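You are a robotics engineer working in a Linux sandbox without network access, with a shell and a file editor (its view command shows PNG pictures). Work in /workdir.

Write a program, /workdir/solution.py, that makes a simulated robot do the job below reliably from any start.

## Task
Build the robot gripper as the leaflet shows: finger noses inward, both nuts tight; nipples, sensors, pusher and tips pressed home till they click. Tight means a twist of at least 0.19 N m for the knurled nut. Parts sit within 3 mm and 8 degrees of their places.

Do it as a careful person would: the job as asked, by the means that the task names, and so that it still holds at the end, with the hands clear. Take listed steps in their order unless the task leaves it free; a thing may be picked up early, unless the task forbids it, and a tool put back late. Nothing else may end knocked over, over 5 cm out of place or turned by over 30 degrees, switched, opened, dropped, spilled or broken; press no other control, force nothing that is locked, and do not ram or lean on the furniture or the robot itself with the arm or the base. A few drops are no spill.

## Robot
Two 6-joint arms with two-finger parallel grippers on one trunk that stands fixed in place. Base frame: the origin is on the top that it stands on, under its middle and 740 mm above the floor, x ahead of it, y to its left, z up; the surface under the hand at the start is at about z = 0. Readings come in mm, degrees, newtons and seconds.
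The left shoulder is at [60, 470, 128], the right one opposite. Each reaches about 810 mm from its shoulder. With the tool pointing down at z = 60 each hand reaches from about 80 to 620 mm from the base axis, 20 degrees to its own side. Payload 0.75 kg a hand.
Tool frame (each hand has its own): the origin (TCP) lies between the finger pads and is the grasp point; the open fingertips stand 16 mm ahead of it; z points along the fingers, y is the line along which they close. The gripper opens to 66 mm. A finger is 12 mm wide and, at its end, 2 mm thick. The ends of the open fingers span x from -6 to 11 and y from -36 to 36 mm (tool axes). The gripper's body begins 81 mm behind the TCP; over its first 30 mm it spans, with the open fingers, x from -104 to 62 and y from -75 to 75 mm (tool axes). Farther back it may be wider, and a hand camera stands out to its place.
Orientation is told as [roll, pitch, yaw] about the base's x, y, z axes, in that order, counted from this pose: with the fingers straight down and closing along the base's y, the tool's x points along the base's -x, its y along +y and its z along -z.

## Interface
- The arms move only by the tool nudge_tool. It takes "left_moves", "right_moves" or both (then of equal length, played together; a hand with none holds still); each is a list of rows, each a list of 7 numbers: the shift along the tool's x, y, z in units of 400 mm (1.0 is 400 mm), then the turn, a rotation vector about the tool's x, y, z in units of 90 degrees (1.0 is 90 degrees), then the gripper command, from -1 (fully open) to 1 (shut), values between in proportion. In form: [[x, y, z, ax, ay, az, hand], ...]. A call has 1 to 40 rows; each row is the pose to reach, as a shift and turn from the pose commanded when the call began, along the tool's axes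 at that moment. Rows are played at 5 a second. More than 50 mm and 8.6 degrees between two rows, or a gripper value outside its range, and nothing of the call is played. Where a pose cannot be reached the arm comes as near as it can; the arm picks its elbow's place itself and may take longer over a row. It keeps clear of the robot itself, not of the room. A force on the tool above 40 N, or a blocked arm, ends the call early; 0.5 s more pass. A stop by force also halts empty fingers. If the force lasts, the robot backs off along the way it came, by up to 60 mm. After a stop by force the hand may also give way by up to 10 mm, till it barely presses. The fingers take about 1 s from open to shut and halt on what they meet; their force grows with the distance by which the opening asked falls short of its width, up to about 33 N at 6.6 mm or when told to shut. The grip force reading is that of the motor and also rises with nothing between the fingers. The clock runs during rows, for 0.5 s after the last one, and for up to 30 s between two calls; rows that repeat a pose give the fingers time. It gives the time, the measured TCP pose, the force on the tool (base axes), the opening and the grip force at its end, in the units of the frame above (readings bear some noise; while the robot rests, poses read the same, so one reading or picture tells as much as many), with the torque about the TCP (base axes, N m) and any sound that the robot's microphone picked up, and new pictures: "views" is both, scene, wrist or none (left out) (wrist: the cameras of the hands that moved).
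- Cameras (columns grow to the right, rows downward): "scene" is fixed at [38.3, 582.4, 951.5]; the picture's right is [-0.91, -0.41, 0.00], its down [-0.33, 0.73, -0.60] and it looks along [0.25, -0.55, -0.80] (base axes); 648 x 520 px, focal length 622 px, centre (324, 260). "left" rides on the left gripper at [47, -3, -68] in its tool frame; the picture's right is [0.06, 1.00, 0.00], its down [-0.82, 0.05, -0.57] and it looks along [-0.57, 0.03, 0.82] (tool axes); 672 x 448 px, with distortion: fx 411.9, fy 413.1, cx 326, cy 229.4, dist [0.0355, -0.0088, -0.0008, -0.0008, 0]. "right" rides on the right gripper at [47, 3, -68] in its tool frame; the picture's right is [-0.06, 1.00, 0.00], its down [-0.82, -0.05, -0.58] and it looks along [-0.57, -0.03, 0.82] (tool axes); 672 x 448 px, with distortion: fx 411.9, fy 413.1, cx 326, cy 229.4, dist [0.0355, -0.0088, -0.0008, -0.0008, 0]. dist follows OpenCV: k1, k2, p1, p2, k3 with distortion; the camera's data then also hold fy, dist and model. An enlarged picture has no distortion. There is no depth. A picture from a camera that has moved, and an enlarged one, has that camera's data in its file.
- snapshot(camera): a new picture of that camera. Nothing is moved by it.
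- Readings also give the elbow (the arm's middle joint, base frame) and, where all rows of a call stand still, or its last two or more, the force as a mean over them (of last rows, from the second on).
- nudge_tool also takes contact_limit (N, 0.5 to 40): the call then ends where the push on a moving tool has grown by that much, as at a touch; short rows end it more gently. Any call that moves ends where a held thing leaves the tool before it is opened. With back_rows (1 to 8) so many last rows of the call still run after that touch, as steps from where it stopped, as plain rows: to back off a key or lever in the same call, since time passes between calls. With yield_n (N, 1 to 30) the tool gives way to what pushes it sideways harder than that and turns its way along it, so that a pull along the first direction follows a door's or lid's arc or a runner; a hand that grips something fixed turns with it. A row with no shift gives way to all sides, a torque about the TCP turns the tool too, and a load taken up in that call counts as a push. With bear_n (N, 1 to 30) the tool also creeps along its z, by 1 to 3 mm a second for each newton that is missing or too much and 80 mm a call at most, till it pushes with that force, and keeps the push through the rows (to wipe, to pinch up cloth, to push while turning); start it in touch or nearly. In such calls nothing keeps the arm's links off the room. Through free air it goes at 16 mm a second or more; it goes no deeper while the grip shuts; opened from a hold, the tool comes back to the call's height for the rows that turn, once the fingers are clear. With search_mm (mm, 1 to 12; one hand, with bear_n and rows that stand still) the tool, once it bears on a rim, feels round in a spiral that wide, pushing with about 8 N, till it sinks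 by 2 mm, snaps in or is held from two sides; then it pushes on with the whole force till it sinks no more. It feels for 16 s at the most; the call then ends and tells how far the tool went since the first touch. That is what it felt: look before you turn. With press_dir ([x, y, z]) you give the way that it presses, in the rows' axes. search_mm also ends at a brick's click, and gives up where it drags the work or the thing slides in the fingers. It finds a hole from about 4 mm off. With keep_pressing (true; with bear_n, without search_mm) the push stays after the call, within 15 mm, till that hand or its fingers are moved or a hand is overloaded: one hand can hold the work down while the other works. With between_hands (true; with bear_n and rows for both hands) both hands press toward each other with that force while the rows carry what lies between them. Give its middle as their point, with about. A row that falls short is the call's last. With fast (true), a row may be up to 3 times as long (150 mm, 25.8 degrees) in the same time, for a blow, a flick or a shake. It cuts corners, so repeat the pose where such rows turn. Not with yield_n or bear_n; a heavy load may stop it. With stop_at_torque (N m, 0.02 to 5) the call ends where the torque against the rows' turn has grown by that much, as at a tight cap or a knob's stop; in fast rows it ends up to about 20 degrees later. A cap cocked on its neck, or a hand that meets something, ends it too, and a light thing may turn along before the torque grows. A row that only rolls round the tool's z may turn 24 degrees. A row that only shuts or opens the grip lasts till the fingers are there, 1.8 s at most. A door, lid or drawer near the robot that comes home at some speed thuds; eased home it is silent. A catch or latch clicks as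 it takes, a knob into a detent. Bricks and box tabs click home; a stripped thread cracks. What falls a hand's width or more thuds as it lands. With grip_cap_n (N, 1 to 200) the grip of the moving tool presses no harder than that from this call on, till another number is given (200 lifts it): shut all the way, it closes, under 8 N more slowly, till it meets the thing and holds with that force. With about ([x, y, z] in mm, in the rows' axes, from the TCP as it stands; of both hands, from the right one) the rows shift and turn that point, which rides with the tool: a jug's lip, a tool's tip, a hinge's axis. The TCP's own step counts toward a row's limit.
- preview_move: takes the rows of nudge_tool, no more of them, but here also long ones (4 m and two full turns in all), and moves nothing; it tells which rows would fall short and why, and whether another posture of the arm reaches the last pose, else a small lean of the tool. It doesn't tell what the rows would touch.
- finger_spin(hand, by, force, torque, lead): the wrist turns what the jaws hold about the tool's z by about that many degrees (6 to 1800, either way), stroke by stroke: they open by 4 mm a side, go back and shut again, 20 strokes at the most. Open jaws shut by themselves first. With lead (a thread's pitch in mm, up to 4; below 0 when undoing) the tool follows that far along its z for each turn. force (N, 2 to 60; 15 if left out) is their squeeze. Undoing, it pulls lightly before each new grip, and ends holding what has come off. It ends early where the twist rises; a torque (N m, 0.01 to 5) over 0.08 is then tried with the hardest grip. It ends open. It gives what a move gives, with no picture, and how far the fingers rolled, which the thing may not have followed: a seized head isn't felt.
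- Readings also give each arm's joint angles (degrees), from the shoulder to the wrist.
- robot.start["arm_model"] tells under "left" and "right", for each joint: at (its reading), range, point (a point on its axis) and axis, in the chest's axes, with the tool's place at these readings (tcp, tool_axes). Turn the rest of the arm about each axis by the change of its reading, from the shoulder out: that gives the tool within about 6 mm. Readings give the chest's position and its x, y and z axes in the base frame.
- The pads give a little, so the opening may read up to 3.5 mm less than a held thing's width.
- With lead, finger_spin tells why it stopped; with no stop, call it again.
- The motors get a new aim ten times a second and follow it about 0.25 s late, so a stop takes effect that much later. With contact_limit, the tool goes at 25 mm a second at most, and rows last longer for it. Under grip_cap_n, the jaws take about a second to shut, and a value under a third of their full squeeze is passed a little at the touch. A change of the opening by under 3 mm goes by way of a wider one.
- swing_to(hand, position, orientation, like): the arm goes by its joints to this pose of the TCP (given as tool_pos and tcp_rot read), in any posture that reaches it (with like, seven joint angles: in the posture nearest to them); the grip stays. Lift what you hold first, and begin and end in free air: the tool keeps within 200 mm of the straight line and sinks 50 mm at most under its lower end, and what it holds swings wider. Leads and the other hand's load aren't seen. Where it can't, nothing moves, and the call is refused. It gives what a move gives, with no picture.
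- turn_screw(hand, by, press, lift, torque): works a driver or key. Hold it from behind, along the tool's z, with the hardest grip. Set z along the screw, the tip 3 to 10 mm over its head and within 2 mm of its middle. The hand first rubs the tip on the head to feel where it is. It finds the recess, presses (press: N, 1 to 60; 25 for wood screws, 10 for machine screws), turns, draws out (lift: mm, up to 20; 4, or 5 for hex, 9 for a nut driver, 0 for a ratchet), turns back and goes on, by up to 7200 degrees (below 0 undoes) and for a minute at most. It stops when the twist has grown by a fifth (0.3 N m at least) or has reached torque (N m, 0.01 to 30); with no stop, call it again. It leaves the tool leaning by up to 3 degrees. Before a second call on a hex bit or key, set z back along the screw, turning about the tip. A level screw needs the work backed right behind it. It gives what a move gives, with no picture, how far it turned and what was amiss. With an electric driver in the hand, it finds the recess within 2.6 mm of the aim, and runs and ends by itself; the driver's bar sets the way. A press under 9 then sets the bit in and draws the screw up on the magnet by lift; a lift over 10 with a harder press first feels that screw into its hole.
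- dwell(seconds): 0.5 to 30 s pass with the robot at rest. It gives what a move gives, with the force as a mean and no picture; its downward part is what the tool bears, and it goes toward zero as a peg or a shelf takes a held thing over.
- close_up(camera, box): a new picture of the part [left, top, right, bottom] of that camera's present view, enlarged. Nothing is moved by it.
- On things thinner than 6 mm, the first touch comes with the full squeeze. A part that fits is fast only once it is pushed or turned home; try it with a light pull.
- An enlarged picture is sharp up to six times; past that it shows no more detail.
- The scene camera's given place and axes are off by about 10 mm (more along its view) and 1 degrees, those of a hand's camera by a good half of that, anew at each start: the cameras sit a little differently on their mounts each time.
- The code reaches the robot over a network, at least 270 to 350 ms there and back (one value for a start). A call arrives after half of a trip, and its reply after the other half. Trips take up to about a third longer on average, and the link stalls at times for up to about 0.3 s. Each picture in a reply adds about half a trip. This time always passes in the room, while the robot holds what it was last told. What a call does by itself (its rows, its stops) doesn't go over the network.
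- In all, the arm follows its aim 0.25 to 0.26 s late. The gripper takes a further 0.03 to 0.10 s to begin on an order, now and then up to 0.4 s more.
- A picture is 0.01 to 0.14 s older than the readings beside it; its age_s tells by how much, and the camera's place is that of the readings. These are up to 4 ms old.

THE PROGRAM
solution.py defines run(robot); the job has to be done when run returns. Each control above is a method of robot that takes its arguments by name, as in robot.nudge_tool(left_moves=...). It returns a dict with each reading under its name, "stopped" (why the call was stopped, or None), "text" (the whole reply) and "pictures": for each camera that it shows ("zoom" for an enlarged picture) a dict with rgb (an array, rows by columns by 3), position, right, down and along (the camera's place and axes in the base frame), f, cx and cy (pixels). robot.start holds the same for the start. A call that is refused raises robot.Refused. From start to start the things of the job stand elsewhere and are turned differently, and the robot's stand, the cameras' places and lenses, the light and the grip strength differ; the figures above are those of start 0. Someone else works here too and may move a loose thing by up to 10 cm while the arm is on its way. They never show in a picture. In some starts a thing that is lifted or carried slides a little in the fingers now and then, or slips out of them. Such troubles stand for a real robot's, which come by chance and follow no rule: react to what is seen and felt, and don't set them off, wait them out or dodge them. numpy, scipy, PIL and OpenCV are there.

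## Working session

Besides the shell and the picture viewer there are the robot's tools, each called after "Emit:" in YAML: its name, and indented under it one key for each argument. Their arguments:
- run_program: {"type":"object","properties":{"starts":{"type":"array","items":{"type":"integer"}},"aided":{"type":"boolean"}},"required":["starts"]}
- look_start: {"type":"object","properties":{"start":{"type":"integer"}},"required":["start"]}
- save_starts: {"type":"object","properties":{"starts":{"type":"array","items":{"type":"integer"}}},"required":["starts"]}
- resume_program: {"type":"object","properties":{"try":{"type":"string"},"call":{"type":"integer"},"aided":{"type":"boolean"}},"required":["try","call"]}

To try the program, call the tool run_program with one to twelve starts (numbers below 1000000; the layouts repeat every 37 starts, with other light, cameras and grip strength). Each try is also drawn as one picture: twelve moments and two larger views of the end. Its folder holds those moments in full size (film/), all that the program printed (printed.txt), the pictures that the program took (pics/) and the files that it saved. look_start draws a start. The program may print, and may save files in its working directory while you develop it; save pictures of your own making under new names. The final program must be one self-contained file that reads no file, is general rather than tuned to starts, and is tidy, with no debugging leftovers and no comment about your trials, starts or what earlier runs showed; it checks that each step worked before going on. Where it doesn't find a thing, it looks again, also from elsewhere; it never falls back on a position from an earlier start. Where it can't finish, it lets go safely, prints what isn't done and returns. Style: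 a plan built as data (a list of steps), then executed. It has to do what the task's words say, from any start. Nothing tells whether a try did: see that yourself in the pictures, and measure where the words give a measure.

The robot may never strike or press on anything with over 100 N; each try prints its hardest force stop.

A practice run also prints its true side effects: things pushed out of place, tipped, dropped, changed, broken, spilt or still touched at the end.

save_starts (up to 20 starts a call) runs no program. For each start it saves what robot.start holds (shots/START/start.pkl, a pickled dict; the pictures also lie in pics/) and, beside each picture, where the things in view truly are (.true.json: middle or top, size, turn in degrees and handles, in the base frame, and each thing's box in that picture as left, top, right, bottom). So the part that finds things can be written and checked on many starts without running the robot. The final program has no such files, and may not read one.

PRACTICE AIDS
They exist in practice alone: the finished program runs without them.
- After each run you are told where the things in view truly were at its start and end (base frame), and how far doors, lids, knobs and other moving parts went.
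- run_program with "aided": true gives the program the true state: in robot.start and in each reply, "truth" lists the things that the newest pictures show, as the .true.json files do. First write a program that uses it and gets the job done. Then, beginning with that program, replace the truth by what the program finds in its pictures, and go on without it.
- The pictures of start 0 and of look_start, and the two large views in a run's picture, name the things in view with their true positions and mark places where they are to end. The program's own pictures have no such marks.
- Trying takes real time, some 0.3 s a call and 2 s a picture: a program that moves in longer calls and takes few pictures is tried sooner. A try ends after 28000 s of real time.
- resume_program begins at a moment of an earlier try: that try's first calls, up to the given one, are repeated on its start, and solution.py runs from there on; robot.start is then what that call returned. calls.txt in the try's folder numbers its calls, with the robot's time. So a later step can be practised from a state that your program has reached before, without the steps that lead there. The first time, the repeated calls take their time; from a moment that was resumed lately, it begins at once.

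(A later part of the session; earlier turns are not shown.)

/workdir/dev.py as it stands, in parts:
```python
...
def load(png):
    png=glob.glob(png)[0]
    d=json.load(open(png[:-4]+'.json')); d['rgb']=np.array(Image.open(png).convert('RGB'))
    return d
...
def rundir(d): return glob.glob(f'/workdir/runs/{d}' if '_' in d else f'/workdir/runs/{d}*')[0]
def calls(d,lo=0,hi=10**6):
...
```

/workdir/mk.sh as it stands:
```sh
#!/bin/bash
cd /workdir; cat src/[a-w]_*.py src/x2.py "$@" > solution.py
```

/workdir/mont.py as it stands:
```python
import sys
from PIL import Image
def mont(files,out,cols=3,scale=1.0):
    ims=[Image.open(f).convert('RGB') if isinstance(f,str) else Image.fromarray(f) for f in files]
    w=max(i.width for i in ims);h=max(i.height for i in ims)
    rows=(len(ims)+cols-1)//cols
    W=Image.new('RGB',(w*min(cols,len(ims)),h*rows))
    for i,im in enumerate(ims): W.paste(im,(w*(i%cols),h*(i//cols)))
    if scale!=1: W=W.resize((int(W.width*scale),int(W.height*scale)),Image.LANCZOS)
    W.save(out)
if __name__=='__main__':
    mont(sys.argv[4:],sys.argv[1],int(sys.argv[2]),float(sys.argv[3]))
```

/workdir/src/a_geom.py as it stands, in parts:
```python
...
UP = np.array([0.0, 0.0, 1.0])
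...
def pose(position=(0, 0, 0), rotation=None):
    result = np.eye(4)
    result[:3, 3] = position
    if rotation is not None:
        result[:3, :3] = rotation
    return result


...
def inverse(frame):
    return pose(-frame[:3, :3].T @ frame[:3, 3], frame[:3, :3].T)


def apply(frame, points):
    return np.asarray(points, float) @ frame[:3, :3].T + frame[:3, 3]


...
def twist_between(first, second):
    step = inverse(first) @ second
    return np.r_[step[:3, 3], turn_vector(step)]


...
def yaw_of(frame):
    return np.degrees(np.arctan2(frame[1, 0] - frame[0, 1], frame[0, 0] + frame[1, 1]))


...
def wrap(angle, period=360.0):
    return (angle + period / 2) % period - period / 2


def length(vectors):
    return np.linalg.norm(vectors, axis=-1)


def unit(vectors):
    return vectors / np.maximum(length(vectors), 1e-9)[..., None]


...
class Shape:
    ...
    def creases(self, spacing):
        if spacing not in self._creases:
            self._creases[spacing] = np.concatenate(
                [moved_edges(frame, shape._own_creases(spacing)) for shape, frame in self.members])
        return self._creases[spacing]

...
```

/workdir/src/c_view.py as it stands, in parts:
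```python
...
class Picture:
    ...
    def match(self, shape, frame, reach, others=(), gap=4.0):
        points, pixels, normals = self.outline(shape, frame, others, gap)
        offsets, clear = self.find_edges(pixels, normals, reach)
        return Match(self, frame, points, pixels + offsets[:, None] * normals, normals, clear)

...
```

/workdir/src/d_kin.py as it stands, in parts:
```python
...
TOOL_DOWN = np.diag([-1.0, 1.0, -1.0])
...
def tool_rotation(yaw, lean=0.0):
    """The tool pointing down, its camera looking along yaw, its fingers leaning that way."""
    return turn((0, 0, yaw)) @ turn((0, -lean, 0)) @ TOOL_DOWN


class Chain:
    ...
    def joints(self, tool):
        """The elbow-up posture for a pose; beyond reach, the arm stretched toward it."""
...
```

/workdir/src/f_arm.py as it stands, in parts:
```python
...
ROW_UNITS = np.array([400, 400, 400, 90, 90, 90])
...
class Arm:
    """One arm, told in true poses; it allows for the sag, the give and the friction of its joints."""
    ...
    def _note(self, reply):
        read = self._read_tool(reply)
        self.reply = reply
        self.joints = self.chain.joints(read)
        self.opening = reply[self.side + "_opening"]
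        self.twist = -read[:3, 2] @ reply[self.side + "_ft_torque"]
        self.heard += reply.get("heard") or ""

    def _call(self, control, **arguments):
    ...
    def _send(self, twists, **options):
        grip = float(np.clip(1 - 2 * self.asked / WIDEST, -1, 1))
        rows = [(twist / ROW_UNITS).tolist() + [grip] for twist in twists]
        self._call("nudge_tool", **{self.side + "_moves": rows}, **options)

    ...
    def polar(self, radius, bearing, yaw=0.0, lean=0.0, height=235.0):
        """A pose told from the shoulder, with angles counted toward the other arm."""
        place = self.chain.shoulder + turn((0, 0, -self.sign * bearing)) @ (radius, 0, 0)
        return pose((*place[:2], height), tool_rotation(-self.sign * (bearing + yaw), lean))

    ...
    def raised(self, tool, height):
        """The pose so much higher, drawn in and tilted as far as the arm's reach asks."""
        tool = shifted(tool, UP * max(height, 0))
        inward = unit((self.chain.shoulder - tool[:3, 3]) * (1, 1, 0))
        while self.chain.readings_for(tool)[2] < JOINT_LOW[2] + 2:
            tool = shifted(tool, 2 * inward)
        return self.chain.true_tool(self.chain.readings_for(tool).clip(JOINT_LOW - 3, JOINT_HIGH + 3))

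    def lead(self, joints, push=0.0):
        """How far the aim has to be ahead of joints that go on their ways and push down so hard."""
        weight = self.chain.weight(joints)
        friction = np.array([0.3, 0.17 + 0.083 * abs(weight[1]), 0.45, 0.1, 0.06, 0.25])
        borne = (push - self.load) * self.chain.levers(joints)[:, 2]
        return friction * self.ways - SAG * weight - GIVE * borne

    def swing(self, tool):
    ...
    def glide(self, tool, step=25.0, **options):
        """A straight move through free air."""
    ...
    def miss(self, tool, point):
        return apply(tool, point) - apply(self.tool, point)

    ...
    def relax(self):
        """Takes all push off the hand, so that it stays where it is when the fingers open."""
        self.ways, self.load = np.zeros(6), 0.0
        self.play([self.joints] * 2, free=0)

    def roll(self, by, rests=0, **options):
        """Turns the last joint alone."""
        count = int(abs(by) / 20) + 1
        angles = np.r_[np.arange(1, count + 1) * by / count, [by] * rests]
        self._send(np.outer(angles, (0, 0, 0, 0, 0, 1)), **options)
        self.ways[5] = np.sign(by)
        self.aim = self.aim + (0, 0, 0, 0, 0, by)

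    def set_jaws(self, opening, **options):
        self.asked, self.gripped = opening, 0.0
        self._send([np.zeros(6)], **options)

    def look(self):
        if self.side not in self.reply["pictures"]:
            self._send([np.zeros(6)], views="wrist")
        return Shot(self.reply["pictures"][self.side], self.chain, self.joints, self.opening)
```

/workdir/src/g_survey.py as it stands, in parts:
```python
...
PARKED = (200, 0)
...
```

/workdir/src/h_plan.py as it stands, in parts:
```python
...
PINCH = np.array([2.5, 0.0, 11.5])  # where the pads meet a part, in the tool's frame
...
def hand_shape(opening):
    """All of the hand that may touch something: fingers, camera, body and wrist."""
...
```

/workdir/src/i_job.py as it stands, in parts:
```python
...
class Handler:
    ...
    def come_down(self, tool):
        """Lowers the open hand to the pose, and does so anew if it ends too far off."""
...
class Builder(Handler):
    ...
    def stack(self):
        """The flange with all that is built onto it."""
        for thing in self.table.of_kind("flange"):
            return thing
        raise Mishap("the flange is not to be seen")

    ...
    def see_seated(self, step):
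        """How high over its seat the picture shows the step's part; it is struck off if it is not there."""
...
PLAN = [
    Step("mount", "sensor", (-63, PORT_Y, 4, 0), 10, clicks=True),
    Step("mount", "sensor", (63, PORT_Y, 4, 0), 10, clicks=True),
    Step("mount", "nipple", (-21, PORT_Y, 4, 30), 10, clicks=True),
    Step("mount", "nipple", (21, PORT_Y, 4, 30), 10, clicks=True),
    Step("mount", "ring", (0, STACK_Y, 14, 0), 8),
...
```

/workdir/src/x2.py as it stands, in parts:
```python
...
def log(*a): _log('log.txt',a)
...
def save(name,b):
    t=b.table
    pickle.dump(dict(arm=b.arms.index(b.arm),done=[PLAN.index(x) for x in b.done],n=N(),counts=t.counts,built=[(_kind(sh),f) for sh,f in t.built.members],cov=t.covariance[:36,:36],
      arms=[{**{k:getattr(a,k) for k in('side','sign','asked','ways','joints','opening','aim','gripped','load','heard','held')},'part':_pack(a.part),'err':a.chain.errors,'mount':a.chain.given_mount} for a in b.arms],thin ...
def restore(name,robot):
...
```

Emit:
run_program:
  starts: [8]
  aided: true

```text
start 8: the program ran to its end; ended at 267 s after 902 calls; force stops 0; side effects: none; picture: runs/038_start8/film.png
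truly, at the start (base frame, mm): gripper flange middle [345.0, 155.0, 37.0], turned 144.0 degrees; dowel pin middle [374.0, -187.0, 15.0], turned 45.0 degrees; orange cushion ring middle [502.0, -120.0, 5.0], turned -83.0 degrees; yellow housing middle [92.0, 211.0, 12.0], turned 104.0 degrees; piston middle [402.0, -322.0, 24.0], turned 78.0 degrees; blue guide plate middle [271.0, 384.0, 7.0], turned -168.0 degrees; jaw slide middle [202.0, 39.0, 18.0], turned -78.0 degrees; jaw slide middle [210.0, -286.0, 18.0], turned 147.0 degrees; black cover plate middle [419.0, 406.0, 5.0], turned -101.0 degrees; gripper finger middle [485.0, -242.0, 24.0], turned 178.0 degrees; gripper finger middle [185.0, -32.0, 24.0], turned 0.0 degrees; brass hose nipple middle [400.0, -143.0, 17.0], turned -125.0 degrees; brass hose nipple middle [474.0, 138.0, 17.0], turned 5.0 degrees; green sensor middle [310.0, 30.0, 18.0], turned 128.0 degrees; green sensor middle [78.0, -17.0, 18.0], turned 15.0 degrees; knurled nut middle [413.0, -26.0, 9.0], turned -19.0 degrees
truly, at the end (base frame, mm): gripper flange middle [345.0, 155.0, 37.0], turned 144.0 degrees; dowel pin middle [374.0, -187.0, 15.0], turned 45.0 degrees; orange cushion ring middle [502.0, -120.0, 5.0], turned -83.0 degrees; yellow housing middle [92.0, 211.0, 12.0], turned 104.0 degrees; piston middle [402.0, -322.0, 24.0], turned 78.0 degrees; blue guide plate middle [271.0, 384.0, 7.0], turned -168.0 degrees; jaw slide middle [202.0, 39.0, 18.0], turned -78.0 degrees; jaw slide middle [210.0, -286.0, 18.0], turned 147.0 degrees; black cover plate middle [419.0, 406.0, 5.0], turned -101.0 degrees; gripper finger middle [485.0, -242.0, 24.0], turned 178.0 degrees; gripper finger middle [185.0, -32.0, 24.0], turned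 0.0 degrees; brass hose nipple middle [400.0, -143.0, 17.0], turned -125.0 degrees; brass hose nipple middle [474.0, 138.0, 17.0], turned 5.0 degrees; green sensor middle [310.0, 30.0, 18.0], turned 128.0 degrees; green sensor middle [78.0, -17.0, 18.0], turned 15.0 degrees; knurled nut middle [413.0, -26.0, 9.0], turned -19.0 degrees
```

```bash
cd /workdir && python3 - <<'E'
from dev import *
import re,collections
P=pickle.load(open(glob.glob('runs/038*/probe.pkl')[0],'rb'))
print(P[0][4].keys())
c=collections.Counter(re.sub(r'-?[\d.]+','#',p[4]['text'])[:330] for p in P)
for t,n in c.most_common(6): print(n,t)
E
```

```text
dict_keys(['stopped', 'text', 'every row is in reach', 'truth', 'pictures'])
464 every row is in reach
70 right hand would fall short: row # (row #: the arm would meet the robot's body; short by # mm and # degrees; no clear posture reaches the last pose from here)
70 left hand would fall short: row # (row #: the arm would meet the robot's body; short by # mm and # degrees; no clear posture reaches the last pose from here; it does with the tool turned by [#, #, #] degrees about the base axes)
64 right hand would fall short: row # (row #: the arm would meet the robot's body; short by # mm and # degrees; no clear posture reaches the last pose from here; it does with the tool turned by [#, #, #] degrees about the base axes)
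63 left hand would fall short: row # (row #: the arm would meet the robot's body; short by # mm and # degrees; no clear posture reaches the last pose from here)
46 right hand would fall short: row #, # (row #: joint # at its end (# is at the shoulder); short by # mm and # degrees; another posture of the arm reaches the last pose)
```

```bash
cd /workdir && cat > an23.py <<'E'
from dev import *
import re
from scipy.optimize import minimize
P=pickle.load(open(glob.glob('runs/038*/probe.pkl')[0],'rb'))
D=[]
for side,kind,tool,q,r in P:
    t=r['text']
    if 'every row' in t: y=0
    elif re.search(r"short: row 5 \(row 5: the arm would meet",t): y=1
    else: continue
    D.append((kind,tool,q,y,1 if side=='left' else -1))
H=hand_shape(33).creases(8.0)[:,:3]
def dcyl(p,r,h):
    a=np.hypot(p[...,0],p[...,1])-r;b=p[...,2]-h
    return np.where((a>0)&(b>0),np.hypot(a,b),np.maximum(a,b))
for kind in (0,1):
    S=[d for d in D if d[0]==kind];y=np.array([d[3] for d in S]);print('kind',kind,len(S),y.sum())
    off=np.array([(60*kind,470*d[4]*kind,0) for d in S])
    pts=np.array([apply(d[1],H) for d in S])-off[:,None]
    res=[]
    for h in (100,130,160,190,220,260,300,400,600):
      for r in (0,30,60):
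        g=dcyl(pts,r,h).min(1);o=np.argsort(g);err=np.cumsum(1-y[o])+(y.sum()-np.cumsum(y[o]));res.append((err.min(),r,h,round(g[o][err.argmin()]),round(g[y==1].max())))
    print(' hand',sorted(res)[:3])
    res=[]
    for z0,z1 in itertools.product((0,-40,-80,-110),(-120,-160,-200,-240)):
      pts=np.array([apply(d[1],np.linspace((0,0,z0),(0,0,z1),15)) for d in S])-off[:,None]
      for h in (60,100,130,160,190,220,260,300,400,600):
       for r in (0,30,60):
        g=dcyl(pts,r,h).min(1);o=np.argsort(g);err=np.cumsum(1-y[o])+(y.sum()-np.cumsum(y[o]));res.append((err.min(),z0,z1,r,h,round(g[o][err.argmin()]),round(g[y==1].max())))
    print(' axis',sorted(res)[:3])
    if kind: print(' J3 fail',np.sort([round(d[2][2]) for d in S if d[3]])[:12],'ok',np.sort([round(d[2][2]) for d in S if not d[3]])[-12:])
E
python3 an23.py
```

```text
kind 0 465 137
 hand [(58, 30, 130, -6, 68), (58, 60, 160, -36, 32), (59, 0, 130, 15, 79)]
 axis [(46, -40, -240, 0, 60, 105, 190), (46, -40, -200, 0, 60, 105, 190), (46, -40, -160, 0, 60, 105, 190)]
kind 1 272 136
 hand [(27, 0, 130, 93, 113), (27, 30, 130, 63, 83), (28, 0, 100, 98, 114)]
 axis [(18, -40, -240, 60, 60, 116, 131), (18, -40, -200, 60, 60, 116, 131), (18, -40, -160, 60, 60, 116, 131)]
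 J3 fail [139 140 141 142 142 143 143 144 144 145 145 146] ok [155 155 156 156 157 158 158 161 162 163 164 167]
```

```bash
cd /workdir && cat > an24.py <<'E'
exec(open('an23.py').read().split('for kind in (0,1):')[0])
from scipy.optimize import differential_evolution
def dbox(p,c,h):
    q=abs(p-c)-h;return length(np.maximum(q,0))+np.minimum(q.max(-1),0)
for kind in (0,1):
    S=[d for d in D if d[0]==kind];y=np.array([d[3] for d in S]);T=np.array([d[1] for d in S]);sg=np.array([d[4] for d in S])
    T[:,:3,3]-=np.array([(60*kind,470*d[4]*kind,0) for d in S])
    for mode in ('cyl','box'):
        def g(v):
            out=[]
            for x,z,r in v[3:].reshape(-1,3):
                p=T[:,:3,3]+x*T[:,:3,0]+z*T[:,:3,2]
                out.append((dcyl(p,v[0],v[2]) if mode=='cyl' else dbox(p,0,v[:3]))-r)
            return np.min(out,0)
        f=lambda v:np.logaddexp(0,g(v)*(2*y-1)/4).clip(0,4).sum()
        r=differential_evolution(f,[(0,120),(0,200),(0,400)]+[(-80,80),(-260,10),(0,130)]*3,maxiter=400,popsize=10,seed=1,tol=1e-3,polish=False)
        G=g(r.x);print(kind,mode,round(r.fun),((G<0)!=y).sum(),r.x.round(),np.sort(G[y==1])[-5:].round())
E
python3 an24.py
```

```text
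0 cyl 121 42 [   1.  148.  118.  -10.  -36.   96.   -9. -127.   85.  -67. -101.   64.] [27. 27. 35. 44. 57.]
0 box 108 41 [   0.   19.  115.   -6. -135.   74.   -8.  -37.   87.  -79.  -92.   46.] [25. 29. 30. 45. 53.]
1 cyl 45 19 [ 120.  156.   72.  -64.  -80.   11.   -1.  -69.   59.  -73. -109.   26.] [ 1.  3.  3.  4. 11.]
1 box 40 19 [  48.   33.   52.   -1.  -69.  130.  -77. -164.  118.   -2.   -2.   93.] [ 3.  5.  5.  9. 13.]
```

```bash
cd /workdir && cat > an25.py <<'E'
exec(open('an23.py').read().split('for kind in (0,1):')[0])
im=np.full((440,1000,3),255,np.uint8)
for kind,tool,q,y,sg in D:
    p=apply(tool,(0,0,-50))-(60*kind,470*sg*kind,0);col=(220,0,0) if y else (0,160,0)
    cv2.circle(im,(int(np.hypot(*p[:2])*1.0+kind*500),int(430-1.4*p[2])),2,col,-1)
    if p[2]<130: cv2.circle(im,(int(270+p[0]*.8+kind*540),int(220-p[1]*sg*.8)),2,col,-1)
for k in(0,1): cv2.circle(im,(270+540*k,220),45,(0,0,0),1)
Image.fromarray(im).save('/tmp/a.png')
E
python3 an25.py
```

```text
(no output)
```

View /tmp/a.png

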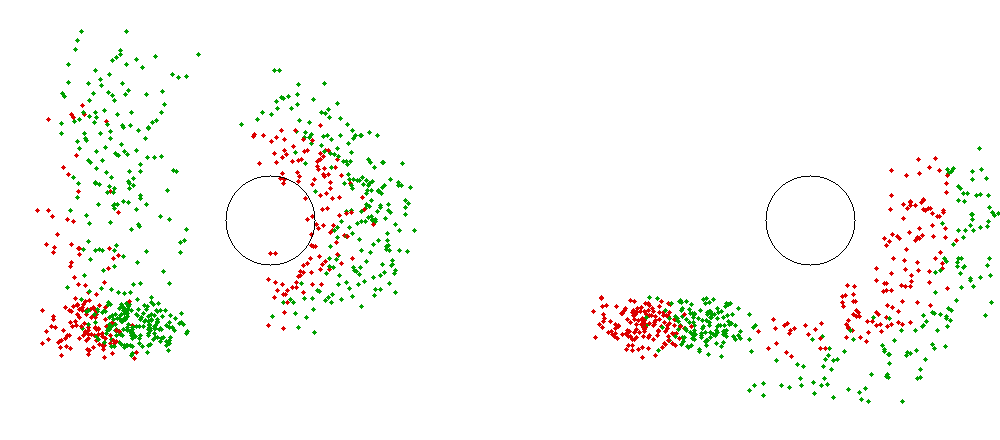

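```bash
cd /workdir && cat > an25.py <<'E'
exec(open('an23.py').read().split('for kind in (0,1):')[0])
L=[]
for kind,tool,q,y,sg in D:
    if kind:
        p=tool[:3,3]-(60,470*sg,0);u=unit(p*(1,1,0))
        L.append((round(np.hypot(*p[:2])),'X' if y else 'ok','bear',round(-sg*np.degrees(np.arctan2(p[1],p[0]))),'z',round(p[2]),'inlean',round(np.degrees(np.arcsin(-tool[:3,2]@u))),q.round().astype(int).tolist()))
L.sort()
for l in [l for l in L if l[1]=='ok'][:8]+[l for l in L if l[1]=='X' and l[7]>20][:8]+[l for l in L if l[1]=='X'][-4:]: print(*l)
R=[]
for s in range(20):
    T={tuple(t['centre']):t['name'] for f in glob.glob(f'shots/{s}/pics/*.true.json') for t in json.load(open(f))['things']}
    R.append((s,min(round(np.hypot(c[0]-60,abs(c[1])-470)) for c in T),min(round(np.hypot(*c[:2])) for c in T)))
print(R)
E
python3 an25.py
```

```text
130 ok bear 72 z 16 inlean 34 [67, 2, 143, 4, 70, 4]
135 ok bear 57 z 25 inlean 12 [-58, -18, 153, 1, 57, 4]
136 ok bear 70 z 31 inlean 12 [-69, -19, 152, -1, 59, -2]
136 ok bear 72 z 28 inlean 42 [-80, 8, 137, 6, 79, 5]
146 ok bear 84 z 25 inlean 0 [-84, -26, 158, 0, 48, 12]
148 ok bear 51 z 45 inlean 12 [-51, -19, 149, -1, 63, -2]
149 ok bear 89 z 44 inlean 0 [-89, -29, 155, 0, 54, -170]
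150 ok bear 30 z 39 inlean 20 [-8, -3, 143, -18, 72, 160]
100 X bear -15 z 24 inlean 39 [0, 3, 145, -8, 75, -6]
103 X bear -17 z 27 inlean 29 [0, -5, 149, -9, 71, 171]
105 X bear 96 z 24 inlean 33 [-87, -3, 148, -5, 70, -5]
107 X bear 33 z 30 inlean 23 [-8, -7, 150, -14, 71, 166]
109 X bear 88 z 24 inlean 22 [123, 6, 147, -19, 75, 169]
109 X bear 88 z 41 inlean 43 [-95, 2, 142, 4, 80, 3]
110 X bear 84 z 31 inlean 24 [82, -14, 151, 1, 67, 2]
113 X bear -17 z 40 inlean 37 [1, 1, 143, 9, 79, 8]
202 X bear -8 z 33 inlean -32 [51, -16, 165, -67, 49, 137]
204 X bear 10 z 27 inlean -23 [-2, -27, 162, 28, 26, 127]
206 X bear 17 z 38 inlean -19 [58, -7, 154, -53, 59, 141]
213 X bear 36 z 42 inlean -35 [-35, -35, 167, -2, 12, 3]
[(0, 186, 197), (1, 206, 150), (2, 182, 143), (3, 216, 169), (4, 196, 92), (5, 154, 167), (6, 179, 160), (7, 115, 219), (8, 228, 80), (9, 176, 251), (10, 122, 133), (11, 223, 228), (12, 231, 224), (13, 209, 108), (14, 194, 123), (15, 198, 246), (16, 222, 112), (17, 229, 252), (18, 150, 141), (19, 168, 94)]
```

```bash
cd /workdir && cat > /tmp/t.py <<'E'

def run(robot):
    arms=[Arm(robot,'left'),Arm(robot,'right')]
    for a in arms: a.swing(a.polar(*PARKED))
    def ask(a,tool):
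        return robot.preview_move(**{a.side+'_moves':[(twist_between(a.chain.tool(a.aim),tool)/ROW_UNITS).tolist()+[1-2*a.asked/66]]})['text']
    P=pickle.load(open('/workdir/runs/038_start8/probe.pkl','rb'));c=Counter()
    for side,kind,tool,q,r in P[:200]:
        t=ask(arms[side=='right'],tool);c['no clear' in r['text'],'no clear' in t,'every' in t]+=1
    log(c)
    a=arms[1]
    for op in (66,22):
      a.set_jaws(op)
      for bear,z in ((75,33),(75,20),(40,33)):
        for yaw,s in ((0,-1),(165,1)):
            o=[]
            for lean in (0,12,24,35,44,55):
                lo,hi=90,170
                for _ in range(5):
                    m=(lo+hi)/2
                    if 'no clear' in ask(a,a.polar(m,bear,yaw,s*lean,z)): lo=m
                    else: hi=m
                o.append(hi)
            log(op,bear,z,yaw,o)
E
./mk.sh /tmp/t.py
```

```text
(no output)
```

Emit:
resume_program:
  try: "038_start8"
  call: 0

```text
refused: call: 1 to 902 in that try
```

```bash
cd /workdir && cat runs/039*/log.txt
```

```text
cat: 'runs/039*/log.txt': No such file or directory
```

Emit:
resume_program:
  try: "038_start8"
  call: 2

```text
start 8: the program crashed; ended at 4 s after 0 calls; force stops 0; side effects: none; picture: runs/039_start8/film.png
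truly, at the start (base frame, mm): gripper flange middle [345.0, 155.0, 37.0], turned 144.0 degrees; dowel pin middle [374.0, -187.0, 15.0], turned 45.0 degrees; orange cushion ring middle [502.0, -120.0, 5.0], turned -83.0 degrees; yellow housing middle [92.0, 211.0, 12.0], turned 104.0 degrees; piston middle [402.0, -322.0, 24.0], turned 78.0 degrees; blue guide plate middle [271.0, 384.0, 7.0], turned -168.0 degrees; jaw slide middle [202.0, 39.0, 18.0], turned -78.0 degrees; jaw slide middle [210.0, -286.0, 18.0], turned 147.0 degrees; black cover plate middle [419.0, 406.0, 5.0], turned -101.0 degrees; gripper finger middle [485.0, -242.0, 24.0], turned 178.0 degrees; gripper finger middle [185.0, -32.0, 24.0], turned 0.0 degrees; brass hose nipple middle [400.0, -143.0, 17.0], turned -125.0 degrees; brass hose nipple middle [474.0, 138.0, 17.0], turned 5.0 degrees; green sensor middle [310.0, 30.0, 18.0], turned 128.0 degrees; green sensor middle [78.0, -17.0, 18.0], turned 15.0 degrees; knurled nut middle [413.0, -26.0, 9.0], turned -19.0 degrees
truly, at the end (base frame, mm): gripper flange middle [345.0, 155.0, 37.0], turned 144.0 degrees; dowel pin middle [374.0, -187.0, 15.0], turned 45.0 degrees; orange cushion ring middle [502.0, -120.0, 5.0], turned -83.0 degrees; yellow housing middle [92.0, 211.0, 12.0], turned 104.0 degrees; piston middle [402.0, -322.0, 24.0], turned 78.0 degrees; blue guide plate middle [271.0, 384.0, 7.0], turned -168.0 degrees; jaw slide middle [202.0, 39.0, 18.0], turned -78.0 degrees; jaw slide middle [210.0, -286.0, 18.0], turned 147.0 degrees; black cover plate middle [419.0, 406.0, 5.0], turned -101.0 degrees; gripper finger middle [485.0, -242.0, 24.0], turned 178.0 degrees; gripper finger middle [185.0, -32.0, 24.0], turned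 0.0 degrees; brass hose nipple middle [400.0, -143.0, 17.0], turned -125.0 degrees; brass hose nipple middle [474.0, 138.0, 17.0], turned 5.0 degrees; green sensor middle [310.0, 30.0, 18.0], turned 128.0 degrees; green sensor middle [78.0, -17.0, 18.0], turned 15.0 degrees; knurled nut middle [413.0, -26.0, 9.0], turned -19.0 degrees
Traceback (most recent call last):
  File "solution.py", line 2101, in run
    arms=[Arm(robot,'left'),Arm(robot,'right')]
          ~~~^^^^^^^^^^^^^^
  File "solution.py", line 1111, in __init__
    mount = inverse(self._read_tool(robot.start)) @ camera_pose(robot.start["pictures"][side])
                                                                ~~~~~~~~~~~~~~~~~~~~~~~^^^^^^
KeyError: 'left'
```

```bash
cd /workdir && cat runs/039*/log.txt
```

```text
cat: 'runs/039*/log.txt': No such file or directory
```

Emit:
run_program:
  starts: [7]
  aided: true

```text
start 7: the program ran to its end; ended at 226 s after 564 calls; force stops 0; side effects: none; picture: runs/040_start7/film.png
truly, at the start (base frame, mm): gripper flange middle [202.0, -85.0, 37.0], turned 124.0 degrees; dowel pin middle [376.0, -20.0, 15.0], turned 171.0 degrees; dowel pin middle [90.0, -359.0, 15.0], turned -82.0 degrees; orange cushion ring middle [279.0, -484.0, 5.0], turned 140.0 degrees; yellow housing middle [138.0, 212.0, 12.0], turned 152.0 degrees; piston middle [432.0, -411.0, 24.0], turned 85.0 degrees; blue guide plate middle [311.0, 157.0, 7.0], turned -100.0 degrees; jaw slide middle [121.0, -241.0, 18.0], turned 88.0 degrees; jaw slide middle [393.0, -86.0, 18.0], turned 168.0 degrees; black cover plate middle [427.0, 123.0, 5.0], turned 62.0 degrees; gripper finger middle [331.0, -71.0, 24.0], turned -100.0 degrees; gripper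 finger middle [371.0, -311.0, 24.0], turned 21.0 degrees; brass hose nipple middle [627.0, -319.0, 17.0], turned -88.0 degrees; brass hose nipple middle [347.0, -442.0, 17.0], turned 100.0 degrees; green sensor middle [458.0, -307.0, 18.0], turned -49.0 degrees; green sensor middle [237.0, -459.0, 18.0], turned 178.0 degrees
truly, at the end (base frame, mm): gripper flange middle [202.0, -85.0, 37.0], turned 124.0 degrees; dowel pin middle [376.0, -20.0, 15.0], turned 171.0 degrees; dowel pin middle [90.0, -359.0, 15.0], turned -82.0 degrees; orange cushion ring middle [279.0, -484.0, 5.0], turned 140.0 degrees; yellow housing middle [138.0, 212.0, 12.0], turned 152.0 degrees; piston middle [432.0, -411.0, 24.0], turned 85.0 degrees; blue guide plate middle [311.0, 157.0, 7.0], turned -100.0 degrees; jaw slide middle [121.0, -241.0, 18.0], turned 88.0 degrees; jaw slide middle [393.0, -86.0, 18.0], turned 168.0 degrees; black cover plate middle [427.0, 123.0, 5.0], turned 62.0 degrees; gripper finger middle [331.0, -71.0, 24.0], turned -100.0 degrees; gripper finger middle [371.0, -311.0, 24.0], turned 21.0 degrees; brass hose nipple middle [347.0, -442.0, 17.0], turned 100.0 degrees; green sensor middle [458.0, -307.0, 18.0], turned -49.0 degrees; green sensor middle [237.0, -459.0, 18.0], turned 178.0 degrees; knurled nut middle [327.0, -398.0, 9.0], turned 68.0 degrees
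```

```bash
cd /workdir && cat runs/040*/log.txt
```

```text
Counter({(False, False, True): 92, (True, True, False): 71, (False, False, False): 33, (False, True, False): 3, (True, False, True): 1})
66 75 33 0 [135.0, 122.5, 120.0, 120.0, 120.0, 122.5]
66 75 33 165 [145.0, 132.5, 125.0, 125.0, 125.0, 125.0]
66 75 20 0 [135.0, 122.5, 115.0, 112.5, 112.5, 110.0]
66 75 20 165 [162.5, 135.0, 125.0, 122.5, 120.0, 117.5]
66 40 33 0 [135.0, 125.0, 122.5, 125.0, 125.0, 127.5]
66 40 33 165 [147.5, 135.0, 127.5, 127.5, 130.0, 130.0]
22 75 33 0 [135.0, 125.0, 117.5, 120.0, 120.0, 122.5]
22 75 33 165 [142.5, 132.5, 122.5, 117.5, 117.5, 117.5]
22 75 20 0 [135.0, 125.0, 117.5, 115.0, 112.5, 110.0]
22 75 20 165 [162.5, 132.5, 122.5, 117.5, 115.0, 112.5]
22 40 33 0 [145.0, 132.5, 130.0, 130.0, 130.0, 132.5]
22 40 33 165 [150.0, 137.5, 130.0, 127.5, 130.0, 130.0]
```

```bash
cd /workdir && cat > stats.py <<'E'
import re,sys,glob,collections,numpy as np
np.set_printoptions(precision=2,suppress=True,linewidth=200)
Q=collections.defaultdict(list);T=collections.defaultdict(list)
for d in sorted(sum((glob.glob(f'/workdir/runs/{a}_start*') for a in sys.argv[2:]),[])):
    kind='';final=False
    for l in open(d+'/log.txt'):
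        if l.startswith('=== '): kind=l.split()[4]
        if l.startswith('FINAL'): final=True
        m=re.match(r'(\d+) (seen|held|stack|base|seated) ([a-z]* ?)([\d. ]+) \[(.*?)\](.*)',l)
        if m:
            v=[float(x) for x in m[4].split()];Q[m[2],kind].append((v[0],v[-2],v[-1],np.array(m[5].split(),float),d.split('start')[1]+':'+m[1]))
        m=re.match(r'TRUE (\w+) \[(.*?)\] (\S+) (\S+)',l)
        if m and final: T[m[1]].append(np.r_[np.array(m[2].split(),float),float(m[3])])
for (w,k),v in sorted(Q.items()):
    if w in sys.argv[1]:
        lo=min(v,key=lambda x:x[0]);t=np.array([x[3] for x in v]);hi=max(v,key=lambda x:np.hypot(*x[3][:2]))
        print(w,k,'q',lo[0],lo[4],'med',np.median([x[0] for x in v]).round(2),'weak',min(x[1] for x in v),'n',int(min(x[2] for x in v)),'xy',np.hypot(*hi[3][:2]).round(1),hi[4],'z',t[:,2].min().round(1),t[:,2].max().round(1))
if 'true' in sys.argv[1]: print(*[f'{k}{abs(np.array(v)).max(0)}' for k,v in T.items()])
E
python3 stats.py seen,seated,base,true 037; python3 stats.py stack 037 | sort -k4 -n | head -4; grep -h TIGHT runs/037_*/log.txt | sed 's/ 0\.0[0-9]*//g; s/0\. //g' | tr '\n' ' '
```

```text
base finger q 0.0 0:585 med 0.86 weak 0.0 n 4 xy 1.4 4:860 z -0.0 0.0
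base piston q 0.85 2:297 med 0.97 weak 0.85 n 146 xy 1.0 0:236 z -0.1 0.2
base pusher q 0.75 5:642 med 0.84 weak 0.75 n 31 xy 0.7 9:392 z 0.0 0.1
base slide q 0.82 0:300 med 0.9 weak 0.82 n 72 xy 0.7 0:299 z -0.2 0.3
base tip q 0.6 0:663 med 0.76 weak 0.6 n 63 xy 2.7 0:624 z -0.2 0.2
seated cover q 0.83 2:468 med 0.87 weak 0.83 n 289 xy 0.6 9:374 z -0.4 0.8
seated finger q 0.63 0:594 med 0.8 weak 0.63 n 151 xy 0.7 0:594 z -1.3 1.1
seated guide q 0.92 4:352 med 0.94 weak 0.92 n 346 xy 0.5 9:311 z -0.4 0.4
seated housing q 0.94 5:525 med 0.98 weak 0.94 n 289 xy 0.6 0:225 z -0.5 0.4
seated nipple q 0.82 3:136 med 0.9 weak 0.82 n 103 xy 0.3 5:430 z -0.4 0.5
seated nut q 0.75 3:522 med 0.85 weak 0.75 n 89 xy 1.1 0:465 z -0.7 6.8
seated pin q 0.83 5:476 med 0.91 weak 0.83 n 52 xy 0.2 4:225 z -0.1 0.6
seated piston q 0.67 0:245 med 0.87 weak 0.67 n 109 xy 0.8 9:286 z -0.6 1.1
seated pusher q 0.76 2:507 med 0.91 weak 0.76 n 101 xy 1.1 9:400 z -0.2 1.6
seated ring q 0.95 0:160 med 0.97 weak 0.95 n 99 xy 0.7 3:191 z -0.5 0.1
seated sensor q 0.68 5:82 med 0.78 weak 0.68 n 135 xy 0.1 0:103 z -0.2 0.3
seated slide q 0.71 0:309 med 0.9 weak 0.71 n 116 xy 0.8 0:289 z -0.1 0.8
seated tip q 0.54 4:942 med 0.84 weak 0.54 n 104 xy 0.4 5:957 z -0.2 1.6
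seen cover q 0.89 3:401 med 0.91 weak 0.87 n 323 xy 2.1 5:612 z -0.6 0.6
seen finger q 0.53 9:672 med 0.76 weak 0.44 n 151 xy 6.4 9:672 z -1.7 0.3
seen guide q 0.91 4:332 med 0.96 weak 0.88 n 366 xy 2.5 5:549 z -0.2 0.8
seen housing q 0.96 5:501 med 0.99 weak 0.95 n 299 xy 2.3 5:501 z -0.0 2.0
seen nipple q 0.76 5:396 med 0.9 weak 0.68 n 84 xy 3.6 2:161 z -0.6 0.7
seen nut q 0.58 2:642 med 0.86 weak 0.56 n 112 xy 6.1 4:654 z -0.2 0.4
seen pin q 0.72 9:214 med 0.83 weak 0.64 n 37 xy 2.4 4:229 z -0.1 0.2
seen piston q 0.65 2:286 med 0.82 weak 0.56 n 288 xy 2.8 2:290 z -0.7 0.2
seen pusher q 0.82 9:378 med 0.92 weak 0.79 n 108 xy 3.0 4:454 z -0.3 0.4
seen ring q 0.2 7:164 med 0.93 weak 0.09 n 124 xy 10.0 7:164 z -0.3 0.6
seen sensor q 0.61 5:65 med 0.67 weak 0.52 n 99 xy 2.3 4:89 z -0.3 0.2
seen slide q 0.36 2:401 med 0.83 weak 0.2 n 73 xy 7.5 2:401 z -1.2 0.6
seen tip q 0.72 0:616 med 0.84 weak 0.63 n 105 xy 2.3 9:727 z -0.8 0.4
sensor[0.7 0.9 0.  0. ] nipple[1.1 0.6 0.5 0. ] ring[1.2 1.  0.  0. ] pin[0.6 0.6 0.  0. ] housing[1.5 0.8 0.  0. ] piston[0.9 1.1 0.2 0. ] guide[1.4 1.  0.  0. ] slide[1.5 1.1 0.  0. ] cover[1.2 1.  0.4 0. ] finger[1.4 1.3 0.  0. ] nut[0.2 0.2 6.  0. ]
stack nut q 0.49 9:585 med 0.68 weak 0.39 n 60 xy 2.9 4:772 z -1.2 2.2
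stack tip q 0.52 9:765 med 0.67 weak 0.48 n 138 xy 2.2 9:737 z -0.9 0.8
stack pusher q 0.56 0:343 med 0.68 weak 0.46 n 458 xy 1.7 9:386 z -0.6 1.6
stack finger q 0.59 4:849 med 0.76 weak 0.53 n 298 xy 2.1 2:890 z -0.8 0.4
TIGHT [0.27 0.28] TIGHT [0.28 0.26] TIGHT [0.24 0.23 0.24] TIGHT [0.2 0.26 0.23 0.23 0.32] TIGHT [0.32] TIGHT [0.33] TIGHT [0.2 0.28 0.21 0.25] TIGHT [0.26 0.15 0.1 0.22 0.14 0.26] TIGHT [0.25 0.23 0.21 0.14 0.21 0.23 0.25] TIGHT [0.23 0.24 0.35] TIGHT [0.2 0.3 ] TIGHT [0.24 0.12 0.27] 
```

```bash
cd /workdir && cat > an26.py <<'E'
from dev import *
import re
d=sys.argv[1];L=open(rundir(d)+'/log.txt').read()
for m in list(re.finditer(r'## (\d+) tighten (\w+).*?TIGHT.*?\n(\d+)',L,re.S))[int(sys.argv[2]):int(sys.argv[3])]:
    h=m[2];o=[];cur=''
    for n,nm,k,r in calls(d,int(m[1]),int(m[3])+1):
        if nm!='nudge_tool': continue
        row=k[h+'_moves'][-1]
        if r['pictures']:
            T=r['truth'];fl=[t for t in T if 'flange' in t['name']];nu=[t for t in T if 'nut' in t['name'] and length(np.array(t['centre'][:2])-r[h+'_tool_pos'][:2])<30]
            o.append(cur);cur='%d nut %s fl %s:'%(n,nu and fl and wrap(nu[0]['yaw']-fl[0]['yaw']),fl and (fl[0]['centre'][:2],fl[0]['yaw']))
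        elif row[6]==1 and abs(row[5])>0: cur+=' %d'%round(100*r[h+'_ft_torque'][2])
        elif row[6]==1: cur+=' (%d,%dN)'%(round(100*r[h+'_ft_torque'][2]),r[h+'_finger_force'])
    print(d,h,*o[-int(sys.argv[4]):],sep='\n')
E
grep TIGHT runs/037_*/log.txt | cut -c1-16 | tr '\n' ' '; python3 an26.py 037_start2 0 1 6;  python3 an26.py 037_start5 0 1 8
```

```text
runs/037_start0/ runs/037_start0/ runs/037_start2/ runs/037_start2/ runs/037_start3/ runs/037_start3/ runs/037_start4/ runs/037_start4/ runs/037_start5/ runs/037_start5/ runs/037_start9/ runs/037_start9/ 037_start2
left
555 nut 143.0 fl ([345.0, 143.0], -68.0): (-10,29N) 13
562 nut -129.0 fl ([345.0, 143.0], -68.0): (-8,29N) 15
569 nut -47.0 fl ([345.0, 144.0], -68.0): (-2,28N) 10
576 nut 34.0 fl ([345.0, 144.0], -68.0): (-6,28N) 11 13 16 23 23 30 31 33 36 27 26 7
594 nut 144.0 fl ([344.0, 144.0], -68.0): (8,29N) 27 26 21 10 34 32 26
607 nut 142.0 fl ([344.0, 144.0], -68.0): (7,29N) 35 31 30 20 2
037_start5
right
704 nut [] fl ([194.0, 63.0], 137.0): (-10,28N) 14
711 nut [] fl ([194.0, 63.0], 137.0): (-8,29N) 7 11 17 13 13 12 17 15 14 16 22 23 28 26 26 23 12 39
738 nut [] fl ([194.0, 62.0], 137.0): (4,29N) 28 20 36 31 30
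749 nut [] fl ([194.0, 62.0], 137.0): (-9,29N) 25 25 16 34 29 23
764 nut [] fl ([194.0, 62.0], 137.0): (9,28N) 28 24 20
773 nut [] fl ([194.0, 62.0], 137.0): (-5,29N) 35 17
781 nut [] fl ([194.0, 62.0], 137.0): (-7,28N) 31 25 20 37 34 28 22 10 30 24 22 -4
799 nut [] fl ([194.0, 62.0], 137.0): (-8,29N) 39 -2
```

```bash
cd /workdir && ls runs/037_start2/s[45]*.pkl | tr '\n' ' '; grep "tighten" runs/037_start2/log.txt | head -2; cat > /tmp/nut.py <<'E'

def nutstate(b):
    T=_SPY[0].truth;arm=b.arm;fl=[t for t in T if 'flange' in t['name']];nu=[t for t in T if 'nut' in t['name'] and length(np.array(t['centre'][:2])-arm.tool[:2,3])<30]
    return (nu and fl and wrap(nu[0]['yaw']-fl[0]['yaw']))
def nutstart(robot,run,state,n):
    b=restore('/workdir/runs/%s/%s.pkl'%(run,state),robot);_SPY[0].n=n
    step=next(s for s in PLAN if s not in b.done);spot=apply(b.stack.place,step.seat[:3])
    for a in b.arms: a._note(robot.start)
    b.arm=arm=min(b.arms,key=lambda a:length(a.tool[:3,3]-spot))
    arm.ways=np.array([0,1,1,0,0,-1.]);arm.aim=arm.joints+arm.lead(arm.joints);arm.asked=40
    return b,arm,step
E
cat > /tmp/t.py <<'E'
def run(robot):
    b,arm,step=nutstart(robot,'037_start2','s529',576);low=arm.joints[5]
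    arm.set_jaws(0,grip_cap_n=200);arm.roll(30,3);start=arm.tool;o=[]
    for i in range(22):
        arm.roll(5,3,views='wrist');t1=arm.twist;arm._call('dwell',seconds=4);t2=arm.twist;arm._call('dwell',seconds=0.5)
        log(round(arm.joints[5]-low),'nut',nutstate(b),'T',np.round([t1,t2,arm.twist],2),'walk',twist_between(start,arm.tool)[:3].round(1),arm.opening)
        if length(arm.miss(start,PINCH*UP))>6: break
E
./mk.sh /tmp/nut.py /tmp/t.py
```

```text
runs/037_start2/s401.pkl runs/037_start2/s426.pkl runs/037_start2/s446.pkl runs/037_start2/s468.pkl runs/037_start2/s484.pkl runs/037_start2/s507.pkl runs/037_start2/s525.pkl === STEP 15 tighten nut try 1 call 525 t 1029.5
## 525 tighten left -142.93476026037345 137.06523973962658 [ -42. 10. 106. 0. 64. -140.]
```

```bash
cd /workdir && sed -i 's/s529/s525/; s/arm.roll(30,3)/arm.roll(175,3)/' /tmp/t.py && ./mk.sh /tmp/nut.py /tmp/t.py
```

```text
(no output)
```

Emit:
resume_program:
  try: "037_start2"
  call: 576
  aided: true

```text
start 2: the program ran to its end; ended at 1328 s after 68 calls; force stops 0; side effects: gripper nut0 is still touched; picture: runs/041_start2/film.png
truly, at the start (base frame, mm): gripper flange middle [345.0, 143.0, 37.0], turned -68.0 degrees; dowel pin middle [207.0, -48.0, 15.0], turned 113.0 degrees; dowel pin middle [166.0, -52.0, 15.0], turned -163.0 degrees; orange cushion ring middle [184.0, 67.0, 5.0], turned -164.0 degrees; yellow housing middle [182.0, 335.0, 12.0], turned -116.0 degrees; piston middle [433.0, -169.0, 24.0], turned -47.0 degrees; blue guide plate middle [321.0, 453.0, 7.0], turned -88.0 degrees; jaw slide middle [320.0, -279.0, 18.0], turned 90.0 degrees; jaw slide middle [143.0, -4.0, 18.0], turned -87.0 degrees; black cover plate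 middle [508.0, 438.0, 5.0], turned 130.0 degrees; gripper finger middle [513.0, 226.0, 24.0], turned 3.0 degrees; gripper finger middle [529.0, -236.0, 24.0], turned 104.0 degrees; brass hose nipple middle [124.0, -242.0, 17.0], turned -147.0 degrees; brass hose nipple middle [512.0, -112.0, 17.0], turned 137.0 degrees; green sensor middle [412.0, -79.0, 18.0], turned -174.0 degrees; green sensor middle [402.0, -26.0, 18.0], turned 34.0 degrees
truly, at the end (base frame, mm): gripper flange middle [343.0, 146.0, 37.0], turned -68.0 degrees; yellow housing middle [363.0, 154.0, 26.0], turned -68.0 degrees; piston middle [363.0, 155.0, 48.0], turned 77.0 degrees; blue guide plate middle [363.0, 155.0, 45.0], turned -68.0 degrees; jaw slide middle [351.0, 185.0, 60.0], turned 112.0 degrees; jaw slide middle [375.0, 125.0, 60.0], turned -68.0 degrees; black cover plate middle [363.0, 155.0, 56.0], turned 112.0 degrees; gripper finger middle [513.0, 226.0, 24.0], turned 3.0 degrees; gripper finger middle [529.0, -236.0, 24.0], turned 104.0 degrees; brass hose nipple middle [321.0, 115.0, 21.0], turned -68.0 degrees; brass hose nipple middle [305.0, 153.0, 21.0], turned 173.0 degrees; green sensor middle [337.0, 76.0, 22.0], turned -170.0 degrees; green sensor middle [290.0, 192.0, 22.0], turned 102.0 degrees; knurled nut middle [335.0, 223.0, 70.0], turned 78.0 degrees; knurled nut middle [575.0, -168.0, 9.0], turned 18.0 degrees; white pusher middle [363.0, 155.0, 72.0], turned 89.0 degrees
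```

```bash
cd /workdir && grep -v TRUTH runs/041*/log.txt
```

```text
179 nut -146.0 T [0.11 0.06 0.07] walk [ 0.1 -0.4 0. ] 24.5
184 nut -151.0 T [0.09 0.09 0.11] walk [ 0.4 -0.5 -0.2] 24.5
189 nut -156.0 T [0.09 0.07 0.07] walk [ 0.5 -0.9 -0.2] 24.5
195 nut -162.0 T [0.09 0.07 0.11] walk [ 0.6 -1.3 -0.2] 24.5
200 nut -167.0 T [0.1 0.1 0.09] walk [ 0.8 -1.6 -0.1] 24.5
204 nut -171.0 T [0.12 0.12 0.12] walk [ 1. -1.8 -0. ] 24.5
209 nut -176.0 T [0.11 0.15 0.1 ] walk [ 1.2 -2.1 -0. ] 24.5
214 nut 179.0 T [0.14 0.11 0.12] walk [ 1.2 -2.3 -0.1] 24.5
219 nut 173.0 T [0.17 0.16 0.07] walk [ 1.3 -2.5 -0.1] 24.5
224 nut 168.0 T [0.2 0.16 0.16] walk [ 1.6 -2.7 -0.1] 24.5
229 nut 164.0 T [0.19 0.15 0.14] walk [ 1.8 -2.8 0.1] 24.5
234 nut 159.0 T [0.23 0.16 0.17] walk [ 2.2 -2.9 0.1] 24.5
239 nut 155.0 T [0.34 0.2 0.2 ] walk [ 2.7 -2.8 0.2] 24.5
244 nut 151.0 T [0.32 0.22 0.2 ] walk [ 3. -2.5 0.2] 24.5
249 nut 149.0 T [0.34 0.24 0.22] walk [ 3.2 -2.2 0.2] 24.7
254 nut 148.0 T [0.24 0.23 0.19] walk [ 3.8 -1.1 0.1] 24.8
259 nut 148.0 T [0.29 0.18 0.19] walk [ 4. -0.6 0.1] 25.0
264 nut 148.0 T [0.17 0.13 0.12] walk [ 4. -0.3 0.1] 24.8
269 nut 148.0 T [0.12 0.1 0.11] walk [4.1 0.2 0. ] 24.5
274 nut 147.0 T [0.23 0.17 0.15] walk [4.1 0.4 0. ] 24.3
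279 nut 147.0 T [0.35 0.23 0.22] walk [4.1 0.8 0. ] 24.5
284 nut 146.0 T [0.37 0.24 0.22] walk [4. 1.7 0.1] 24.7
```

```bash
cd /workdir
cp /tmp/nut.py nut.py; cat > /tmp/t.py <<'E'
def run(robot):
    b,arm,step=nutstart(robot,'037_start2','s525',644)
    def regrip(z,x=-1,roll=0):
        arm.set_jaws(40);arm.roll(roll-arm.joints[5],views='wrist');b.see_seated(step)
        tool=pose(b.target[:3,3]+UP*z,tool_rotation(yaw_of(arm.tool[:3,:3]@TOOL_DOWN)))@pose((x,0,0))
        arm.glide(arm.raised(tool,25));b.come_down(tool);arm.set_jaws(0);arm.relax()
        return arm.tool,(inverse(arm.tool)@b.target)[:3,3].round(1)
    def tell(tag,start,at,o):
        arm.look();log('>>',tag,at,'nut',nutstate(b),o,'walk',twist_between(start,arm.tool)[:3].round(1),arm.opening,arm.heard[-6:])
    for z,x in ((21,-3),(27,-3),(31,-3),(17.5,-3)):
        start,at=regrip(z,x);o=[]
        for i in range(12): arm.roll(3,2);o.append(round(100*arm.twist))
        tell('slow',start,at,o)
    start,at=regrip(21,-3);arm.roll(59,2);tell('quick',start,at,arm.twist)
    start,at=regrip(21,-3)
    try: arm._send([np.array([0,0,0,0,0,60.])]*3,fast=True)
    except Mishap as m: log('>>',m)
    tell('fast',start,at,arm.twist)
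    start,at=regrip(21,0);arm._call('finger_spin',hand=arm.side,by=60,force=60,torque=0.35);log('>>',[l for l in arm.reply['text'].split('\n') if not l.startswith(('left_','right_','chest','clock','truth'))][:3]);arm.asked=40;tell('spin',start,at,0)
E
./mk.sh nut.py /tmp/t.py
```

```text
(no output)
```

Emit:
resume_program:
  try: "041_start2"
  call: 644
  aided: true

```text
start 2: the program crashed; ended at 1527 s after 106 calls; force stops 0; side effects: none; picture: runs/042_start2/film.png
truly, at the start (base frame, mm): gripper flange middle [345.0, 143.0, 37.0], turned -68.0 degrees; dowel pin middle [207.0, -48.0, 15.0], turned 113.0 degrees; dowel pin middle [166.0, -52.0, 15.0], turned -163.0 degrees; orange cushion ring middle [184.0, 67.0, 5.0], turned -164.0 degrees; yellow housing middle [182.0, 335.0, 12.0], turned -116.0 degrees; piston middle [433.0, -169.0, 24.0], turned -47.0 degrees; blue guide plate middle [321.0, 453.0, 7.0], turned -88.0 degrees; jaw slide middle [320.0, -279.0, 18.0], turned 90.0 degrees; jaw slide middle [143.0, -4.0, 18.0], turned -87.0 degrees; black cover plate middle [508.0, 438.0, 5.0], turned 130.0 degrees; gripper finger middle [513.0, 226.0, 24.0], turned 3.0 degrees; gripper finger middle [529.0, -236.0, 24.0], turned 104.0 degrees; brass hose nipple middle [124.0, -242.0, 17.0], turned -147.0 degrees; brass hose nipple middle [512.0, -112.0, 17.0], turned 137.0 degrees; green sensor middle [412.0, -79.0, 18.0], turned -174.0 degrees; green sensor middle [402.0, -26.0, 18.0], turned 34.0 degrees
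truly, at the end (base frame, mm): gripper flange middle [343.0, 146.0, 37.0], turned -68.0 degrees; yellow housing middle [363.0, 154.0, 26.0], turned -68.0 degrees; piston middle [363.0, 155.0, 48.0], turned 77.0 degrees; blue guide plate middle [363.0, 155.0, 45.0], turned -68.0 degrees; jaw slide middle [351.0, 185.0, 60.0], turned 112.0 degrees; jaw slide middle [375.0, 125.0, 60.0], turned -68.0 degrees; black cover plate middle [363.0, 155.0, 56.0], turned 112.0 degrees; gripper finger middle [513.0, 226.0, 24.0], turned 3.0 degrees; gripper finger middle [529.0, -236.0, 24.0], turned 104.0 degrees; brass hose nipple middle [321.0, 115.0, 21.0], turned -68.0 degrees; brass hose nipple middle [306.0, 154.0, 21.0], turned 172.0 degrees; green sensor middle [337.0, 76.0, 22.0], turned -170.0 degrees; green sensor middle [290.0, 193.0, 22.0], turned 102.0 degrees; knurled nut middle [336.0, 223.0, 70.0], turned 44.0 degrees; knurled nut middle [575.0, -168.0, 9.0], turned 18.0 degrees; white pusher middle [363.0, 155.0, 72.0], turned 89.0 degrees
Traceback (most recent call last):
  File "solution.py", line 2128, in run
    start,at=regrip(21,0);arm._call('finger_spin',hand=arm.side,by=60,force=60,torque=0.35);log('>>',[l for l in arm.reply['text'].split('\n') if not l.startswith(('left_','right_','chest','clock','truth'))][:3]);arm.asked=40;tell('spin',start,at,0)
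                          ~~~~~~~~~^^^^^^^^^^^^^^^^^^^^^^^^^^^^^^^^^^^^^^^^^^^^^^^^^^^^^^^^
  File "solution.py", line 1143, in _call
    raise Mishap(self.reply["stopped"])
<run_path>.Mishap: the twist at the wrist rose to the torque asked for
```

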